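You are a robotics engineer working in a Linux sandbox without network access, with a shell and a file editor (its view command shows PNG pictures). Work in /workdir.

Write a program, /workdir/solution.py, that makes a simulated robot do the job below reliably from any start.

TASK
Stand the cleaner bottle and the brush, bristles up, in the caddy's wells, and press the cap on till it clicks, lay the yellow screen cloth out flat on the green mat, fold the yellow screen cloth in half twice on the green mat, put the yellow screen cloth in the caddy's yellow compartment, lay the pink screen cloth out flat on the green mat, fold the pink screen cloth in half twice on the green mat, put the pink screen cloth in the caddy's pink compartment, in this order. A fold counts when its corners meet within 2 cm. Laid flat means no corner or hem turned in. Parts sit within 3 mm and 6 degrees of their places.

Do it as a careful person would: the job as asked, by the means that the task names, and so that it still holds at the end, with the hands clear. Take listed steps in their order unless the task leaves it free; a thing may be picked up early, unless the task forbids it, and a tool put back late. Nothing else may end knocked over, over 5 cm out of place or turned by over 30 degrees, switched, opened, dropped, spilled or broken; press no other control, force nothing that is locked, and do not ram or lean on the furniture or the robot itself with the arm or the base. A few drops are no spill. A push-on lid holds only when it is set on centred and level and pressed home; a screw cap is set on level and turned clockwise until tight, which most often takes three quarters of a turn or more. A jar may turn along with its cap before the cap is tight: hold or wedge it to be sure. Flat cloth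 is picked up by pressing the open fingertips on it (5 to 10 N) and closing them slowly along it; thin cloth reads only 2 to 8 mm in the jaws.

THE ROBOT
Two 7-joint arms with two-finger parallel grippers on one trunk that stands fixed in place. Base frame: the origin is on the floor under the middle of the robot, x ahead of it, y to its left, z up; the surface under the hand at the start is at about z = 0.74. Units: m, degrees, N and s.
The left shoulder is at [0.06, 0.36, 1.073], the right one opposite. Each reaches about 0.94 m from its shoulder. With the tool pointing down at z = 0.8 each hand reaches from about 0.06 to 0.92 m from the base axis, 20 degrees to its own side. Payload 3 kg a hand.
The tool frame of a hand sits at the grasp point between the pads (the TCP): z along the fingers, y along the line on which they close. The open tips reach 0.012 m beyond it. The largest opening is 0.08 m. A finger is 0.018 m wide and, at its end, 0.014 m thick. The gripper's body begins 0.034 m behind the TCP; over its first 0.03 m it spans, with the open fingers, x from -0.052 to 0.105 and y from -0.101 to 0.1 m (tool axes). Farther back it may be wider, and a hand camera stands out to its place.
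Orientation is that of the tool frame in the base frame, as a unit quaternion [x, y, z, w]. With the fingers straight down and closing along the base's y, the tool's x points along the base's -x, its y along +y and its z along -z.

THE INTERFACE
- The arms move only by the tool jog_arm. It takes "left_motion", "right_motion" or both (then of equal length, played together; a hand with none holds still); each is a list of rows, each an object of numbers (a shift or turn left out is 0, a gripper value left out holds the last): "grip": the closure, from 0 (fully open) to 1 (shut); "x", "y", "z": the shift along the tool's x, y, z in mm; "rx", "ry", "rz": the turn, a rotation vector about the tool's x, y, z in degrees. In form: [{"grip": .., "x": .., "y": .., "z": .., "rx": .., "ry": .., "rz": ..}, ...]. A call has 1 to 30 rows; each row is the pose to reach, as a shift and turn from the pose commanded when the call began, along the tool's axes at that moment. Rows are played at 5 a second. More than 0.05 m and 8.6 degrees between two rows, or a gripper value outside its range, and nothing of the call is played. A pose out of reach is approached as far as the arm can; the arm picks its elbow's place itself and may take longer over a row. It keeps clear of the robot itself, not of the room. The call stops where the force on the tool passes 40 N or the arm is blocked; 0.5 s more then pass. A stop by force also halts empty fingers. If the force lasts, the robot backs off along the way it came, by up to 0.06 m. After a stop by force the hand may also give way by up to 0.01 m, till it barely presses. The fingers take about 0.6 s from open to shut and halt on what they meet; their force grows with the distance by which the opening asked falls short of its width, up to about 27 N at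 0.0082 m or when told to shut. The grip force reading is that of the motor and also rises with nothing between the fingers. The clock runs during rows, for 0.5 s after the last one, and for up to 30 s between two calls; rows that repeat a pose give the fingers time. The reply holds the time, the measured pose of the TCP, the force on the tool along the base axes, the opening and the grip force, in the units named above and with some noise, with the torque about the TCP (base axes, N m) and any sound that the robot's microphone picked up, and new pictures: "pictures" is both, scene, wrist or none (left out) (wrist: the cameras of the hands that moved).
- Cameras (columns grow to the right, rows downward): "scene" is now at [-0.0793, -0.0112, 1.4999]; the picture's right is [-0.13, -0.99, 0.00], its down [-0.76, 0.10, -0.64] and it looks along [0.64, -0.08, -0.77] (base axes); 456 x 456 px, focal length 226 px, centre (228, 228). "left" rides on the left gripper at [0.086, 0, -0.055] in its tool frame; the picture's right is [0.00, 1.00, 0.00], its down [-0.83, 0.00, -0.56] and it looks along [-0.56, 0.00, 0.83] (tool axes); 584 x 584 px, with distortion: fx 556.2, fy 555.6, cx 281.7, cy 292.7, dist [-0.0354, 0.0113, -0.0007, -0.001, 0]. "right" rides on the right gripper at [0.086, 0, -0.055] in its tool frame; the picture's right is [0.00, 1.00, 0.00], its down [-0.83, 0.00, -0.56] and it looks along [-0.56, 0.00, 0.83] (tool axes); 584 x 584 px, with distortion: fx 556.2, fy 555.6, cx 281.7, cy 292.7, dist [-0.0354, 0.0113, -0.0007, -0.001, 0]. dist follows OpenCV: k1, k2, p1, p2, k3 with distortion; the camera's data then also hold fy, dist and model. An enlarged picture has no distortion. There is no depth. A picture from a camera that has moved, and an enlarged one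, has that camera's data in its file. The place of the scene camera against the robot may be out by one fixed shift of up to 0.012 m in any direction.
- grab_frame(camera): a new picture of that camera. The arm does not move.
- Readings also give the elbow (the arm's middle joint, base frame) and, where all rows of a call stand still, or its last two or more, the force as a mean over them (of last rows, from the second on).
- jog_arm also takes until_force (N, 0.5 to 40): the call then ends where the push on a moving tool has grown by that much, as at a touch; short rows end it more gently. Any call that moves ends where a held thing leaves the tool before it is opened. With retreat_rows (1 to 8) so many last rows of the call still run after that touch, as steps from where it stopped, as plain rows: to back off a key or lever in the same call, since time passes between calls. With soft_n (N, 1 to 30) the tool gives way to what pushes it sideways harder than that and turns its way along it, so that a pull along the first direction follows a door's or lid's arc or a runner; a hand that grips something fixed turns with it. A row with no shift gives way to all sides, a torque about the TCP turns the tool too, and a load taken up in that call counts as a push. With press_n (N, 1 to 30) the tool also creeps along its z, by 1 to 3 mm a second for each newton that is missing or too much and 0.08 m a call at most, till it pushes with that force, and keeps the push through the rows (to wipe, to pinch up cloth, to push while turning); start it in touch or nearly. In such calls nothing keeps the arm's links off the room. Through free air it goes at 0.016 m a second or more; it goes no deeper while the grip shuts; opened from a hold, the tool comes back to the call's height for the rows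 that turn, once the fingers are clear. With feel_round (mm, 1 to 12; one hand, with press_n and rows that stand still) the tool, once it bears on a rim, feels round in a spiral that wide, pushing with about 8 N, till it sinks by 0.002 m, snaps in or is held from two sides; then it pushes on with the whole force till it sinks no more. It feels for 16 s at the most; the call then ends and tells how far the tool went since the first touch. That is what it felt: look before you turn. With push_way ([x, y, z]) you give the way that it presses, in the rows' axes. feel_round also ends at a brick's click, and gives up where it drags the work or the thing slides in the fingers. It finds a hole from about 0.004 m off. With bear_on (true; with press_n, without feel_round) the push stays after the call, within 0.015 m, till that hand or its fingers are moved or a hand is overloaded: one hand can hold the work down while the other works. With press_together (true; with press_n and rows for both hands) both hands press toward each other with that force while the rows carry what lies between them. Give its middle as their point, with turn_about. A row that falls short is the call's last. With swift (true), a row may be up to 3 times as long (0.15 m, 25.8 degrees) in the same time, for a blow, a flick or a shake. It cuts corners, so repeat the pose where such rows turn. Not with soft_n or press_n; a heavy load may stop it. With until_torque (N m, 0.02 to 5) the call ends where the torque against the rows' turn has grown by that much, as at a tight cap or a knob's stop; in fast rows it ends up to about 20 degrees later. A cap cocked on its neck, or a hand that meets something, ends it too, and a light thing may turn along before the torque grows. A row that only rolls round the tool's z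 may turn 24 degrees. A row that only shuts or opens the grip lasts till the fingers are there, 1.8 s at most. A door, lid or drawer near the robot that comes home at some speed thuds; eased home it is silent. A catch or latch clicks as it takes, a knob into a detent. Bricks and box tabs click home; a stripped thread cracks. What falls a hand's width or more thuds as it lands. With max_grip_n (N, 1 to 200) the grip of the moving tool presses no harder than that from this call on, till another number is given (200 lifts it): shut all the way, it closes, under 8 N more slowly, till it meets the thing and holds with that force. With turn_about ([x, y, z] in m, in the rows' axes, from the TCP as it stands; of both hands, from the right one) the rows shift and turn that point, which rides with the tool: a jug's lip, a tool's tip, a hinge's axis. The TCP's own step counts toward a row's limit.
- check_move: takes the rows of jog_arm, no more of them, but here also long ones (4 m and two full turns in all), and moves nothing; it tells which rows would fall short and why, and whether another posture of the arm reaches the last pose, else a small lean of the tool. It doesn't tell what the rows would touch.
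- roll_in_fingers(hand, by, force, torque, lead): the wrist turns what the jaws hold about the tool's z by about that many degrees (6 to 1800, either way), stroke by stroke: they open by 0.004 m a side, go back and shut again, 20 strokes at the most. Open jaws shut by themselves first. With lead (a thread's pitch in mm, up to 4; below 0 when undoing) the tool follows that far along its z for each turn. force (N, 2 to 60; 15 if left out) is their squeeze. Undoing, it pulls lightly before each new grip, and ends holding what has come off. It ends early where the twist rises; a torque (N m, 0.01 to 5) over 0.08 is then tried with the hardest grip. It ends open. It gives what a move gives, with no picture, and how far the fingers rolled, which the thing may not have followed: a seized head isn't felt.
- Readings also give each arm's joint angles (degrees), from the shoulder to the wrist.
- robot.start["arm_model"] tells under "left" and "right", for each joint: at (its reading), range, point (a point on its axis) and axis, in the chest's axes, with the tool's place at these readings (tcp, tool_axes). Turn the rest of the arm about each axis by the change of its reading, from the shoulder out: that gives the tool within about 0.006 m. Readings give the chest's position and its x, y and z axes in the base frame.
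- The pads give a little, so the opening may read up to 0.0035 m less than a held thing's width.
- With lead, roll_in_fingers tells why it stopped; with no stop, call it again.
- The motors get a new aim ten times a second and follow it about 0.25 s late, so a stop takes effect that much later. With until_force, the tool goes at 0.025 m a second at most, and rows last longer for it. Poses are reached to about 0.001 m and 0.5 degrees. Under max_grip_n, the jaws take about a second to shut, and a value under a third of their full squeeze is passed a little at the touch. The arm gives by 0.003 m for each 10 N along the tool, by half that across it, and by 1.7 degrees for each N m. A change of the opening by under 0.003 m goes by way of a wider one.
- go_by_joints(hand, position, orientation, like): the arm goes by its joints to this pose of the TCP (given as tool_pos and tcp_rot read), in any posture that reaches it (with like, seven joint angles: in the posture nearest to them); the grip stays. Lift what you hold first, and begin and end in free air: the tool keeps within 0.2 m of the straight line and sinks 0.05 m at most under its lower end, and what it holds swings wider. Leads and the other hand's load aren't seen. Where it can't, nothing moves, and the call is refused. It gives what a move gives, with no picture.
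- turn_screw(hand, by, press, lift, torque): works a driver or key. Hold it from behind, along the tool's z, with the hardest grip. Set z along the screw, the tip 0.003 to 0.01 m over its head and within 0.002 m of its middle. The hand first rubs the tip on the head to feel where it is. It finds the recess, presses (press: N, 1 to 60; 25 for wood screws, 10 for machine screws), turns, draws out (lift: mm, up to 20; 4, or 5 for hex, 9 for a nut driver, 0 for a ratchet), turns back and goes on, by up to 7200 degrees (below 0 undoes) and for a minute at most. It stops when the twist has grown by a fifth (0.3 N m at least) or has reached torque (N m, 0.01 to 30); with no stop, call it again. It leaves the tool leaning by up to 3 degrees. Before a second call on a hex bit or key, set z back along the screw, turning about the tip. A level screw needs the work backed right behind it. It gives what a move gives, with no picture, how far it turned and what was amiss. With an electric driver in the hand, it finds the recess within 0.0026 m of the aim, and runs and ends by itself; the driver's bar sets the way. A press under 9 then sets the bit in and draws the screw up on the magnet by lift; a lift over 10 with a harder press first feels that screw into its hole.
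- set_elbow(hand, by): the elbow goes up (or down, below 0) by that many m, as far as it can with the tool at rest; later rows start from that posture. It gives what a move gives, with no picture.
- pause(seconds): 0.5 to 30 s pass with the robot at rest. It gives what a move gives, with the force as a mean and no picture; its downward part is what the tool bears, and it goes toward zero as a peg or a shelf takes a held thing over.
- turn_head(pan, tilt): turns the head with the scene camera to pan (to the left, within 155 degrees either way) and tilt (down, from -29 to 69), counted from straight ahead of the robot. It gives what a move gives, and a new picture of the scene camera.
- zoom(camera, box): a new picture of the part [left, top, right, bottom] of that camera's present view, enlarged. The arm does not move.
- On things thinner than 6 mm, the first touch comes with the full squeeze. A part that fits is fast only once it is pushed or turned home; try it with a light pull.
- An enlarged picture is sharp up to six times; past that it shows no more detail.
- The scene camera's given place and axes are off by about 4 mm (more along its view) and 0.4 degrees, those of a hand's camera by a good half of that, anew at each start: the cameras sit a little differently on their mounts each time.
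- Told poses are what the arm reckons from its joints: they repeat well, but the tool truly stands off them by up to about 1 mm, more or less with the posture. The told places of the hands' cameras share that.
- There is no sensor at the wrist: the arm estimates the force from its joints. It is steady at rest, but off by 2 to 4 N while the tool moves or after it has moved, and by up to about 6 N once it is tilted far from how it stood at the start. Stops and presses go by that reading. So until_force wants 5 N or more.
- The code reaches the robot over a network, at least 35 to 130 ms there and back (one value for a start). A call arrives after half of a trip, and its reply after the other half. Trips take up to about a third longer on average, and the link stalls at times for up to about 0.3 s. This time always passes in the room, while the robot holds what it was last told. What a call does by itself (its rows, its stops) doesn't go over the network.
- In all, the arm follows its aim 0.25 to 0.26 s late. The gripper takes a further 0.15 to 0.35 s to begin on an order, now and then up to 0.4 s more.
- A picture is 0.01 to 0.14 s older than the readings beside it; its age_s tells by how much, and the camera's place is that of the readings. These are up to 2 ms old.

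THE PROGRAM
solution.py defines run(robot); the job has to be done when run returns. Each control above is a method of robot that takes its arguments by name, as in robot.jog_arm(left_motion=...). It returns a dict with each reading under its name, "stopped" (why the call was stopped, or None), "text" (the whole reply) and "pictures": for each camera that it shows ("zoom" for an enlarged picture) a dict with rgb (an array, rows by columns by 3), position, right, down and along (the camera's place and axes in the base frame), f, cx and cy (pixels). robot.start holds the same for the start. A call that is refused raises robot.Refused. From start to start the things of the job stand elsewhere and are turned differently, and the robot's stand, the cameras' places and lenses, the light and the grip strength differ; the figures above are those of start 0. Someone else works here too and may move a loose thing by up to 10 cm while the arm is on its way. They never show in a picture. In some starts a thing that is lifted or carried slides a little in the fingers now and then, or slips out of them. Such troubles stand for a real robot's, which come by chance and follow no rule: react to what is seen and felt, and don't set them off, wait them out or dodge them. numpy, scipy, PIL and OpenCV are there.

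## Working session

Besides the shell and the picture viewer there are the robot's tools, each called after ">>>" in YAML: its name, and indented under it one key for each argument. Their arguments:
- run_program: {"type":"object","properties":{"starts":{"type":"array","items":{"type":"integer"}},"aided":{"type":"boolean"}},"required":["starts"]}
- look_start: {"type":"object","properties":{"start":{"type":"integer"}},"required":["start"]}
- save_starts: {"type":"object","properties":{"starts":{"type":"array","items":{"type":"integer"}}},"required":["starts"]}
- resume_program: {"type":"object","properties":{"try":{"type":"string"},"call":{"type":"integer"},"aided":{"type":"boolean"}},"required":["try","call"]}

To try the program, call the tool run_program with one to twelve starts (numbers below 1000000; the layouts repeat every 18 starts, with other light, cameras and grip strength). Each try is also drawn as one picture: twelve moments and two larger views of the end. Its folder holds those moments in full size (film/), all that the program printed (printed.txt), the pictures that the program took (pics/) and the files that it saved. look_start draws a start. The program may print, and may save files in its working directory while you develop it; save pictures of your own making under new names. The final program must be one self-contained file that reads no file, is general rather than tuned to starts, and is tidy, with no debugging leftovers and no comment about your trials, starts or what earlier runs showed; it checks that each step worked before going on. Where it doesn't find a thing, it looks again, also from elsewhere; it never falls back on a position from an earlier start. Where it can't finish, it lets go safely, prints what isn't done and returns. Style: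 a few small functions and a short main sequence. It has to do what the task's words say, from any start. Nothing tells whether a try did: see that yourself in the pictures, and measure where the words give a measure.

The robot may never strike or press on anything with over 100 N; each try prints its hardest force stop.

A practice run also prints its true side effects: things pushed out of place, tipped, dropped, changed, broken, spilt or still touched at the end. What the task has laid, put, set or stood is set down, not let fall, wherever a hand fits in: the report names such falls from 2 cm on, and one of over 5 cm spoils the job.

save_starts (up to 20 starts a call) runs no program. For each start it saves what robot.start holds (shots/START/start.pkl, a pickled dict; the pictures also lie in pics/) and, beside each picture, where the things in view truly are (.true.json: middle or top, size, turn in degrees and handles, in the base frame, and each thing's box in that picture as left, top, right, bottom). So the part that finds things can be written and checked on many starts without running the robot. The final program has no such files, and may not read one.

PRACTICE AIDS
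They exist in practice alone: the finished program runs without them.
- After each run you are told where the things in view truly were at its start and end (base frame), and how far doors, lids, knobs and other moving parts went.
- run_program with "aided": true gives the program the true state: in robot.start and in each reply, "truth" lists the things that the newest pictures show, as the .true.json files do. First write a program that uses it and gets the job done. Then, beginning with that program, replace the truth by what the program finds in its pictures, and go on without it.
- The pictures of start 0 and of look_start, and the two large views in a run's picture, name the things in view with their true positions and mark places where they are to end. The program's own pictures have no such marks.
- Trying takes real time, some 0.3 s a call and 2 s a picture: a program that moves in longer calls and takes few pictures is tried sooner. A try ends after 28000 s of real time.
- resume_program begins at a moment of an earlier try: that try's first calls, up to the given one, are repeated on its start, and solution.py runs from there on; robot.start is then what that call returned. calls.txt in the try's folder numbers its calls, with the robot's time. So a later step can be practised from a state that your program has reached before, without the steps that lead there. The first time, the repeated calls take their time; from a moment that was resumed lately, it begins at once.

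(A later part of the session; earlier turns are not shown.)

```bash
cd /workdir; cat dev/core.py; cat dev/hooks.py; python3 dev/stows2.py 087; python3 dev/stows2.py 085
```

```text
from collections import namedtuple
from contextlib import suppress
from itertools import combinations, permutations, product

import numpy as np
import cv2
from scipy.ndimage import gaussian_filter1d, map_coordinates, maximum_filter1d
from scipy.optimize import minimize
from scipy.spatial.transform import Rotation as Rot

TABLE = 0.74
TOUCH = TABLE + 0.0125      # TCP height at which the fingertips meet the mat
SIDE = {'left': 1, 'right': -1}
KEEP = float('nan')
GIVE = 0.00035      # of a pressing arm, in m per N


class Failed(Exception):
    """A step that could not be done."""


def other_hand(hand):
    return 'left' if hand == 'right' else 'right'


def unit(v):
    return v / (np.linalg.norm(v, axis=-1, keepdims=True) + 1e-12)


def cross(a, b):
    return a[..., 0] * b[..., 1] - a[..., 1] * b[..., 0]


def perp(v):
    return np.array([-v[1], v[0]])


def heading(v):
    return np.degrees(np.arctan2(v[1], v[0]))


def towards(angle):
    return np.array([np.cos(np.radians(angle)), np.sin(np.radians(angle))])


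def wrap(angle, middle=0.0, period=360.0):
    return (angle - middle + period / 2) % period - period / 2 + middle


def dist(a, b):
    return float(np.linalg.norm(np.asarray(a)[:2] - np.asarray(b)[:2]))


def attitude(yaw, pitch=0.0, roll=0.0):
    """Fingers down, the hand camera looking towards yaw; pitch leans the hand over to the camera's side."""
    return Rot.from_euler('ZYX', [yaw, -pitch, roll], degrees=True) * Rot.from_quat([0, 1, 0, 0])


class Arms:
    """Moves the hands through poses (x, y, z, yaw, pitch, roll) in the base frame."""

    def __init__(self, robot):
        self.robot, self.state, self.sounds, self.fell_short = robot, robot.start, '', False
        self.aims = {hand: self.measured(hand) for hand in SIDE}

    def measured(self, hand):
        turn = Rot.from_quat(self.state[hand + '_tcp_rot']) * Rot.from_quat([0, 1, 0, 0]).inv()
        yaw, pitch, roll = turn.as_euler('ZYX', degrees=True)
        return np.array([*self.state[hand + '_tool_pos'], wrap(yaw, -80 * SIDE[hand]), -pitch, roll])

    def pose(self, hand):
        return self.aims[hand].copy()

    def width(self, hand):
        return self.state[hand + '_width']

    def play(self, paths, openings=None, **options):
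        """One call through a pose a row. Rows count from the commanded pose, so that is kept track of."""
        for hand, path in paths.items():
            origin, back = self.aims[hand][:3], attitude(*self.aims[hand][3:]).inv()
            steps = [(*back.apply(q[:3] - origin) * 1000, *(back * attitude(*q[3:])).as_rotvec(degrees=True)) for q in path]
            rows = options[hand + '_motion'] = [dict(zip(('x', 'y', 'z', 'rx', 'ry', 'rz'), map(float, s))) for s in steps]
            for row, opening in zip(rows, (openings or {}).get(hand, ())):
                row.update({} if opening is None else {'grip': float(np.clip(1 - opening / 0.08, 0, 1))})
        self.state = self.robot.jog_arm(**{name: value for name, value in options.items() if value is not None})
        self.sounds += str(self.state.get('heard') or '')
        self.fell_short = False
        for hand in SIDE:
            aim, now = np.array(paths[hand][-1] if hand in paths else self.aims[hand]), self.measured(hand)
            if 'press_n' in options or options.get('pictures') or hand not in paths:
                aim[:3] = now[:3] - (0, 0, GIVE * options.get('press_n', 0) * (hand in paths))
            astray = np.linalg.norm(aim[:3] - now[:3]) > 0.009 or abs(aim[3:] - now[3:]).max() > 2
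            self.fell_short |= astray and hand in paths
            self.aims[hand] = now if astray or self.state['stopped'] and hand in paths else aim
        return self.state

    def move(self, goals, speed=0.23, smooth=1, opening=None, pictures=None, **options):
        """goals: hand -> waypoints, KEEP or a missing value holding the last. smooth averages rows against swinging."""
        ways, most = {}, max(map(len, goals.values()))
        for hand, points in goals.items():
            way = [self.pose(hand)]
            for point in [*points, *[()] * (most - len(points))]:
                q = np.r_[point, [KEEP] * (6 - len(point))]
                way.append(np.where(np.isnan(q), way[-1], q))
            ways[hand] = np.array(way)
        steps = [np.diff(way, axis=0) for way in ways.values()]
        seconds = np.max([np.maximum(np.linalg.norm(d[:, :3], axis=1) / speed, np.linalg.norm(d[:, 3:], axis=1) / 38)
                          for d in steps], axis=0)
        knots = np.r_[0, np.cumsum(seconds + 1e-6)]
        times = np.linspace(0, knots[-1], int(np.ceil(knots[-1] / 0.2)) + 1)[1:]
        paths, still = {}, 2 if pictures else 0
        for hand, way in ways.items():
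            path = np.array([np.interp(times, knots, column) for column in way.T]).T
            path = np.vstack([way[:1]] * (smooth - 1) + [path] + [way[-1:]] * (smooth - 1 + still))
            paths[hand] = np.array([path[i:i + smooth].mean(axis=0) for i in range(len(path) - smooth + 1)])
        count = len(times) + smooth - 1 + still
        for first in range(0, count, 30):
            reply = self.play({hand: path[first:first + 30] for hand, path in paths.items()}, dict.fromkeys(paths, [opening] * 30),
                              pictures=pictures if first + 30 >= count else None, **options)
            if reply['stopped'] or self.fell_short:
                break
        return reply

    def is_at(self, hand, pose):
        off = np.nan_to_num(self.pose(hand)[:len(pose)] - pose)
        return np.linalg.norm(off[:3]) < 0.006 and all(abs(off[3:]) < 4)

    def reach(self, goals, **options):
        """A move that tells whether the hands have got to their last waypoints."""
        self.move(goals, **options)
        return all(self.is_at(hand, points[-1]) for hand, points in goals.items())

    def go(self, poses, **options):
        """Takes the hands to their poses, one after the other if they get in each other's way. True if they are there."""
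        self.move({hand: [pose] for hand, pose in poses.items()}, **options)
        for hand in [*poses, *poses]:
            if not self.is_at(hand, poses[hand]):
                self.move({hand: [poses[hand]]}, **options)
        return all(self.is_at(hand, pose) for hand, pose in poses.items())

def truth(r, name):
    for a in (r.get('truth') or []) if isinstance(r, dict) else (r or []):
        if a['name'] == name: return a
def note(bench, *a):
    bench.robot.note(*a)
_S = {'n': 0}
def seen(bench, name, ring, plan=None):
    if ring is None: return
    show(bench, {}, '')
    plan, found = plan or bench.plan, tips(ring)
    im = np.ascontiguousarray(plan.rgb[..., ::-1])
    px = lambda p: tuple(int(v) for v in plan.pixels(np.asarray(p)[:2])[0])
    for q in ring[::2]: cv2.circle(im, px(q), 0, (255, 255, 255), -1)
    t = truth(bench.robot.last_truth, name + ' screen cloth')
    if t:
        for k in t['own_corners']: cv2.circle(im, px(k), 6, (0, 0, 255), 2)
    for tip in found:
        if tip.corner > 0.2: cv2.putText(im, f'{tip.corner:.1f}', px(tip.at), 0, 0.7, (255, 255, 255), 2)
    Q = quad(ring)
    D = t and sorted(round(1000 * np.linalg.norm(np.subtract(a, b))) for a, b in combinations(t['own_corners'], 2))
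    bench.robot.note('shape', _S['n'], name, t and t['lies_open'], D, (side_lengths(Q) * 1000).round().astype(int).tolist(), round(misfit(ring, Q) * 1000))
    _S.update(im=im, px=px, name=name, c=(ring.min(0) + ring.max(0)) / 2, txt=f"{t['lies_open'] if t else ''} a{area(ring) / SIZE ** 2:.2f} m{misfit(ring, Q) * 1000:.0f}")
    bench.robot.note('seen', _S['n'], name, _S['txt'], t and t['own_corners'], side_lengths(Q).round(3).tolist(), round(bench.state['time']))
    np.save(f'ring{_S["n"]}.npy', ring)
def show(bench, spots, text):
    if 'im' not in _S: return
    im, px = _S.pop('im'), _S['px']
    for h, s in spots.items():
        d = towards(s.across) * 0.028
        cv2.line(im, px(s.at - d), px(s.at + d), (255, 0, 0) if h == 'left' else (255, 255, 0), 4)
    u, v = np.clip(px(_S['c']), 240, im.shape[0] - 240)
    im = np.ascontiguousarray(im[v - 240:v + 240, u - 240:u + 240][::-1, ::-1]) if False else np.ascontiguousarray(im[v - 240:v + 240, u - 240:u + 240])
    cv2.putText(im, _S['txt'] + ' ' + text, (5, 470), 0, 0.9, (255, 255, 255), 2)
    cv2.imwrite(f'o{_S["n"]}.jpg', im)
    bench.robot.note('act', _S['n'], text)
    _S['n'] += 1
MATS = {0:(.657,-.225),1:(.557,-.075),2:(.657,-.175),3:(.607,-.075),4:(.607,-.125),5:(.707,-.075),6:(.657,-.125),7:(.507,-.075),8:(.657,-.175),9:(.607,-.125),10:(.607,-.025),11:(.607,-.125),12:(.657,-.025),13:(.707,-.075),14:(.557,-.075),15:(.657,-.075),16:(.607,-.025),17:(.557,-.175)}
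def resumed(robot):
    """Bench for a resumed try; KNOWN is generated by dev/known.py."""
    robot = Logged(robot); bench = Bench(robot)
    p = np.r_[robot.start['left_tool_pos'], robot.start['right_tool_pos'], robot.start['time'] * 0.01]
    k = min(KNOWN, key=lambda k: np.abs(np.array(k['key']) - p).sum())
    mx, my = MATS[k['start'] % 18]
    bench.mat = (mx - 0.25, mx + 0.25, my + 0.585); bench.caddy = np.array([*k['caddy'][:2], k['caddy'][2] + 90])
    bench.errors = {h: np.array(e) for h, e in k['errors'].items()}
    note(bench, 'errors', k['errors']); note(bench, 'caddy', k['caddy'])
    return robot, bench, k['start'], k['tag']

NAMES = {'bottle': 'screen cleaner bottle', 'brush': 'dusting brush', 'cap': 'bottle cap'}
def check(bench, tag, found):
    o = []
    for k, foot in found.items():
        t = truth(bench.robot.last_truth, NAMES[k])
        o.append(f"{k} {((foot[:2] - t['centre'][:2]) * 1000).round(1).tolist()} z{t['foot_top_z'][0]} t{t['tilt']}" if t else f'{k} {foot.round(3).tolist()}')
    c = truth(bench.robot.last_truth, 'cleaning caddy')
    if c and tag == 'survey': o.append(f"caddy {((bench.caddy - (*c['centre'][:2], c['yaw'] + 90)) * (1000, 1000, 1)).round(1).tolist()}")
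    note(bench, tag, ' '.join(o))

def dump(bench):
    if bench.errors and 'dumped' not in _S:
        _S['dumped'] = 1
        note(bench, 'errors', {h: e.round(5).tolist() for h, e in bench.errors.items()}); note(bench, 'mat', np.round(bench.mat, 3).tolist())

_K = [0]
def snap(bench, cam, tag):
    if not P.get('snaps') or tag in P.get('skip', ()): return
    im = bench.robot.grab_frame(camera=cam)['pictures'][cam]['rgb']
    im = np.ascontiguousarray(im[P.get("v0", 290):P.get("v0", 290) + 294, 60:504, ::-1]).astype(np.uint8)
    cv2.putText(im, f'{_S["n"] - 1}:' + tag, (40, 30), 0, 0.9, (255, 255, 255), 2)
    cv2.imwrite(f's{_K[0]}.png', im); _K[0] += 1
_R = []
def draw(bench):
    if not P.get('draw'): return
    if not _R: _R.append(np.random.default_rng(int(abs(bench.robot.start['left_tool_pos'][0] * 1e5 + bench.robot.start['right_tool_pos'][1] * 1e4))))
    V = {k: v[_R[0].integers(len(v))] for k, v in P['draw'].items()}
    P.update(V); note(bench, 'draw', _json.dumps(V))

def now(bench, tag):
    if not P.get('snaps') or tag in P.get('skip', ()): return
    bench.robot.grab_frame(camera='scene')
    t = truth(bench.robot.last_truth, _S.get('name', 'yellow') + ' screen cloth')
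    if not t: return
    K = np.array(t['own_corners'])
    note(bench, 'now', tag, max(round(1000 * np.linalg.norm(K[i] - K[j])) for i, j in combinations(range(4), 2)), str(((K - K.mean(0)) * 1000).round().astype(int).tolist()).replace(' ', ''), 'top', t['top_z'],
          [(round(bench.state[h + '_ft_force'][2]), round((bench.state[h + '_tool_pos'][2] - TOUCH) * 1000), round(bench.width(h) * 1000, 1)) for h in SIDE])
127 13 y [[6,5],[7,3],[12,-7]]          [[10,9],[6,7],[14,0]]          20 corners at [-160  102] caddy 8 [0.597, -0.235] top 0.762
127 26 p [[-1,2],[-2,-2],[1,-7]]        [[-1,7],[-3,3],[-11,2]]        12 corners at [163 -39] caddy 8 [0.597, -0.235] top 0.761
129 19 y [[-1,1],[0,-3],[4,-9]]         [[-1,3],[-2,2],[-5,-2]]        7 corners at [-163  101] caddy 0 [0.591, -0.241] top 0.76
130 17 y [[-4,1],[-1,-4],[5,-9]]        [[3,-3],[4,-4],[13,-10]]       16 corners at [-167  100] caddy -6 [0.639, -0.298] top 0.77
130 38 p [[-3,0],[3,-3],[4,-10]]        [[-16,7],[-3,4],[-10,-2]]      17 corners at [164 -42] caddy -6 [0.639, -0.298] top 0.767
131 36 y [[11,8],[12,6],[14,-4]]        [[20,6],[14,6],[22,-4]]        34 corners at [-162  102] caddy -5 [0.726, -0.244] top 0.77
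132 13 y [[-2,4],[-3,1],[-1,-5]]        [[-4,5],[-10,4],[-21,0]]       21 corners at [-167  100] caddy 1 [0.636, -0.285] top 0.775
132 33 p [[-2,5],[0,0],[1,-6]]          [[-4,12],[-3,10],[-17,2]]      20 corners at [162 -34] caddy 1 [0.636, -0.285] top 0.766
134 21 y [[2,2],[3,-12],[-1,-3]]        [[17,-4],[18,-14],[12,-5]]     23 corners at [-160  109] caddy 5 [0.699, -0.334] top 0.773
134 30 p [[5,5],[3,1],[5,-6]]           [[6,6],[-1,7],[1,2]]           15 corners at [157 -45] caddy 5 [0.699, -0.334] top 0.764
135 11 y [[1,3],[4,1],[7,-6]]           [[20,4],[19,3],[24,-4]]        25 corners at [-159  107] caddy 0 [0.601, -0.305] top 0.765
135 26 p [[-2,1],[-2,2],[4,-9]]         [[4,1],[-1,3],[15,-10]]        21 corners at [165 -30] caddy 0 [0.601, -0.305] top 0.77
137 15 y [[-2,-1],[-1,-4],[5,-11]]      [[7,-3],[2,-3],[11,-11]]       17 corners at [-160  108] caddy -1 [0.59, -0.298] top 0.766
137 28 p [[-4,1],[0,-2],[-2,-7]]        [[-6,7],[-6,7],[-28,3]]        29 corners at [164 -28] caddy -1 [0.59, -0.298] top 0.766
139  9 y [[0,1],[0,-2],[7,-11]]         [[4,0],[4,-2],[12,-8]]         15 corners at [-160  108] caddy 10 [0.727, -0.236] top 0.762
139 18 p [[0,3],[-1,-2],[3,-7]]         [[-7,8],[-2,3],[-5,-1]]        13 corners at [162 -38] caddy 10 [0.727, -0.236] top 0.761
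143 21 y [[0,3],[-4,-4],[5,-14]]        [[11,1],[2,2],[10,-8]]         15 corners at [-155  111] caddy 7 [0.581, -0.352] top 0.765
143 33 p [[-1,0],[0,-5],[4,-13]]        [[-1,3],[-3,2],[16,-16]]       26 corners at [160 -43] caddy 7 [0.581, -0.352] top 0.77
151 10 y [[0,1],[1,-4],[6,-11]]         [[5,1],[1,-1],[9,-8]]          14 corners at [-165  104] caddy 1 [0.52, -0.234] top 0.767
151 22 p [[-2,0],[0,-4],[1,-12]]        [[-4,4],[-3,1],[-24,-3]]       25 corners at [157 -40] caddy 1 [0.52, -0.234] top 0.771
108  7 y [[0,6],[6,-7],[0,6]]           [[6,5],[16,-9],[2,5]]          20 corners at [-164  100] caddy 1 [0.689, -0.433] top 0.768
109 21 y [[9,12],[14,-3],[9,7]]         [[17,10],[18,0],[12,8]]        25 corners at [-161   97] caddy 8 [0.597, -0.235] top 0.762
109 30 p [[-1,2],[-3,0],[3,-7]]         [[7,0],[5,-1],[16,-10]]        20 corners at [161 -44] caddy 8 [0.597, -0.235] top 0.768
110 17 y [[-1,3],[-2,-1],[1,-11]]       [[7,1],[7,-2],[5,-9]]          11 corners at [-165   98] caddy 10 [0.675, -0.333] top 0.762
110 30 p [[-3,0],[0,-2],[0,-9]]         [[-5,5],[-4,4],[-11,-2]]       11 corners at [165 -35] caddy 10 [0.675, -0.333] top 0.761
113 11 y [[0,6],[-4,1],[-3,-2]]         [[-5,11],[-6,7],[-17,7]]       18 corners at [-159   98] caddy -5 [0.726, -0.244] top 0.775
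113 21 p [[0,4],[3,2],[6,-8]]           [[2,2],[3,3],[9,-6]]           11 corners at [167 -36] caddy -5 [0.726, -0.244] top 0.767
118  8 y [[-2,2],[0,-3],[1,-7]]         [[-9,6],[-1,2],[-9,1]]         10 corners at [-164   96] caddy 8 [0.677, -0.184] top 0.765
120 10 y [[3,0],[8,-11],[8,-3]]         [[10,0],[16,-8],[8,1]]         18 corners at [-166   93] caddy 0 [0.635, -0.235] top 0.768
120 27 p [[1,-1],[3,-10],[3,-3]]        [[1,-1],[5,-11],[1,-2]]        12 corners at [166 -36] caddy 0 [0.635, -0.235] top 0.767
122  9 y [[0,4],[5,-8],[1,0]]           [[10,0],[12,-8],[6,-1]]        14 corners at [-169   97] caddy 2 [0.577, -0.256] top 0.768
122 23 p [[7,8],[9,4],[12,-5]]          [[14,7],[1,12],[13,3]]         28 corners at [156 -42] caddy 2 [0.577, -0.256] top 0.77
123  9 y [[-2,1],[1,-1],[-1,-8]]        [[-3,3],[3,-1],[-3,-4]]        8 corners at [-170   91] caddy 14 [0.693, -0.237] top 0.76
123 17 p [[-2,1],[1,-1],[4,-9]]         [[-3,5],[0,2],[3,-4]]          11 corners at [169 -30] caddy 14 [0.693, -0.237] top 0.762
124 11 y [[1,-2],[8,-12],[3,-3]]        [[6,-3],[13,-10],[5,-2]]       17 corners at [-165  100] caddy 6 [0.578, -0.186] top 0.762
125 13 y [[0,2],[1,1],[2,-5]]           [[0,2],[1,-1],[-2,-6]]         9 corners at [-168   91] caddy 7 [0.58, -0.352] top 0.767
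125 21 p [[-3,2],[-4,-2],[0,-9]]        [[-2,7],[-3,5],[-9,1]]         10 corners at [161 -42] caddy 7 [0.58, -0.352] top 0.761
```

```bash
cd /workdir; cat dev/stows2.py; for s in 127 130 132 134 135 137 139 143 151; do python3 - <<EOF
import json
L=[json.loads(l) for l in open('runs/087_start$s/log.jsonl')]
n=0;t=0
for d in L:
    if 'reply' in d: n+=1; t=d['reply'].get('time',t)
    if 'note' in d and d['note'].startswith('act') and 'take' in d['note']: print($s, d['note'], 'call', n, 't', round(t)); 
EOF
done; diff dev_bak12/fold.py dev/fold.py; cat dev/logger.py; grep -n "def \|^class " dev/skills.py; ls runs | tail -30
```

```text
"""corner offsets relative to the top layer's, u toward the open side, v toward the hems; mat, then caddy"""
import sys, json, re, glob, numpy as np
for run in sys.argv[1:]:
  for d in sorted(glob.glob(f'/workdir/runs/{run}_start*')):
    last = None; yaw = 0; hand = None
    for l in open(d + '/log.jsonl'):
        j = json.loads(l)
        if 'note' not in j:
            for t in j['reply'].get('truth') or []:
                if t['name'] == 'cleaning caddy': yaw = t['yaw'] + 90; cad = t['centre']
            continue
        t = j['note']; w = t.split()
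        if w[0] == 'shape': prev, last = last, w
        if w[0] == 'seen' and '[[' in t: seenK = np.array(eval(t[t.index('[['):t.index(']]') + 2]))
        if t.startswith('now shut'): M = np.array(eval(w[3]))
        if t.startswith('now stowed'):
            K = np.array(eval(w[3])); a = np.radians(yaw); way = 1 if last[2] == 'yellow' else -1
            if run < '080': way = -1
            R = np.array([[-np.sin(a) * way, np.cos(a) * way, 0], [-np.cos(a) * way, -np.sin(a) * way, 0], [0, 0, 1]])
            b = np.radians(35); Q = np.array([[-np.sin(b), np.cos(b), 0], [-np.cos(b), -np.sin(b), 0], [0, 0, 1]])
            o = np.argsort(-(M[:, 2] + K[:, 2]))
            f = lambda X: str((X[o][1:, :2] - X[o][0, :2]).round().astype(int).tolist()).replace(' ', '').ljust(30)
            c = (seenK.mean(0)[:2] - cad[:2]) @ np.array([[np.cos(a), -np.sin(a)], [np.sin(a), np.cos(a)]])
            print(d[-3:], last[1].rjust(2), last[2][0], f(M @ Q.T), f(K @ R.T), w[2], 'corners at', (c * 1000).round().astype(int), 'caddy', round(yaw), cad[:2], 'top', w[5])
127 act 12 take call 160 t 408
127 act 25 take call 306 t 781
130 act 16 take call 177 t 425
130 act 37 take call 387 t 965
132 act 12 take call 158 t 393
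132 act 32 take call 390 t 995
134 act 20 take call 225 t 568
134 act 29 take call 326 t 825
135 act 10 take call 129 t 334
135 act 25 take call 293 t 770
137 act 14 take call 186 t 459
137 act 27 take call 324 t 830
139 act 8 take call 116 t 278
139 act 17 take call 217 t 530
143 act 20 take call 253 t 654
143 act 32 take call 382 t 990
151 act 9 take call 138 t 317
151 act 21 take call 272 t 655
160c160
<         edge, inward = (a + b) / 2 + 0.022 * unit(b - a), perp(unit(b - a))
---
>         edge, inward = (a + b) / 2 + (0.027 + 0.005 * INWARD[name]) * unit(b - a), perp(unit(b - a))
181c181
<     course = [over_caddy(bench, (way * (past - 0.193), 0.0315 + way * 0.012), z, way * roll) for past, z, roll in OVER_WALL]
---
>     course = [over_caddy(bench, (way * (past - 0.193), 0.0365 + way * 0.017), z, way * roll) for past, z, roll in OVER_WALL]

import json as _json, time as _time
class Logged:
    """Development wrapper: writes every call and reply to log.jsonl."""
    def __init__(self, robot):
        self._r = robot; self.start = robot.start; self.Refused = robot.Refused
        self._f = open('log.jsonl', 'w'); self._n = 0; self._t = 0; self.last_truth = robot.start.get('truth')
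    def note(self, *a):
        self._f.write(_json.dumps({'note': ' '.join(str(x) for x in a), 'n': self._n}) + '\n'); self._f.flush()
    def __getattr__(self, name):
        fn = getattr(self._r, name)
        def call(**kw):
            if self._t > P['cap']: P['cap'] = 1e9; raise Failed('time cap')
            r = fn(**kw); self._t = r.get('time', self._t)
            self._n += 1
            if r.get('truth'): self.last_truth = r['truth']
            d = {k: v for k, v in r.items() if k not in ('pictures', 'truth', 'arm_model')}
            if r.get('truth'): d['truth'] = [t for t in r['truth'] if 'shirt' not in t['name']]
            a = {k: (v if not k.endswith('_motion') else [len(v), v[-1]]) for k, v in kw.items()}
            self._f.write(_json.dumps({'n': self._n, 'call': name, 'args': a, 'reply': d, 'pics': list(r.get('pictures') or {})}, default=lambda o: np.asarray(o).tolist()) + '\n'); self._f.flush()
            return r
        return call

def layout(robot):
    L = {0: [0.689, -0.432], 1: [0.597, -0.235], 2: [0.675, -0.334], 3: [0.591, -0.241], 4: [0.638, -0.298], 5: [0.726, -0.244], 6: [0.636, -0.284], 7: [0.521, -0.233], 8: [0.7, -0.334], 9: [0.605, -0.295], 10: [0.677, -0.184], 11: [0.591, -0.297], 12: [0.635, -0.235], 13: [0.727, -0.235], 14: [0.576, -0.256], 15: [0.693, -0.237], 16: [0.58, -0.187], 17: [0.58, -0.352]}
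    c = [a for a in robot.start['truth'] if a['name'] == 'cleaning caddy'][0]['centre'][:2]
    return min(L, key=lambda i: abs(L[i][0] - c[0]) + abs(L[i][1] - c[1]))
11:def view_pose(centre, height, yaw, pitch=-30):
19:def strain(hand, place):
28:def in_reach(hand, place):
32:def pair(middle, angle, gap, z, pitch=0):
38:def leaning(poses, ahead, roll):
43:def in_turn(*pairs):
47:def pair_angle(left, right):
51:def lean(gap):
56:class Bench(Arms):
59:    def __init__(self, robot):
67:    def picture(self, hand):
71:    def calibrate(self, centre):
79:    def find_bearings(self):
102:    def look_at_caddy(self, *first_view):
115:    def well(self, part):
118:    def caddy_corners(self, margin=0.0):
121:    def room(self):
125:    def placed(self, figure):
131:    def rest_pose(self, hand):
135:    def park(self, hand):
139:    def untwist(self, always=False):
150:    def outline_in(self, pic, name, centre):
158:    def cloth_outline(self, name, centre, height):
172:    def find_cloth(self, name, height=0.52):
187:    def cloth_in_caddy(self, name):
194:    def on_mat(self, points, margin):
197:    def can_pinch(self, hand, spot):
203:    def can_hold(self, spots):
215:def wobbling(path):
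222:def slide(bench, shifts, last, step, force):
240:def squeeze(bench, hands, rise, ease=0.003):
249:def holding(bench, hands):
253:def hover(bench, spots, span):
264:def pinch(bench, spots, span=SPAN, force=7, rise=0.025, step=0.008, ajar=0.013):
272:def smooth_out(bench, shifts, span, force):
278:def put_back(bench, spots, span=SPAN):
285:def let_down(bench):
308:def drag_out(bench, ring, first, last, skip=0):
334:def pair_on(point, end, ahead, angle, gap):
339:def along(course, *line):
343:def draw_along(bench, goals, speed):
348:def over_edge(bench, end, top, length):
359:def lay_course(bench, hold, gap, top):
380:def spread(bench, hold, span):
408:def nip(bench, at, yaw, span, shift, roll=0):
420:def fetch_back(bench, name):
436:def on_the_mat(bench, name):
447:def turn_on_mat(bench, ring, angle):
463:def stroke_corners(bench, corners, trailing):
472:def nearly_open(ring):
476:def ranked_holds(ring, crosswise, tried):
478:    def rated(hold):
488:def is_handy(bench, ring, hold):
493:def worth_turning(ring, best, handy):
499:def lay_flat(bench, name):
539:def move_aside(bench, name):
080_start95
081_start95
082_start95
083_start95
084_start96
085_start108
085_start109
085_start110
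085_start113
085_start115
085_start118
085_start120
085_start121
085_start122
085_start123
085_start124
085_start125
086_start92
087_start127
087_start129
087_start130
087_start131
087_start132
087_start133
087_start134
087_start135
087_start137
087_start139
087_start143
087_start151
```

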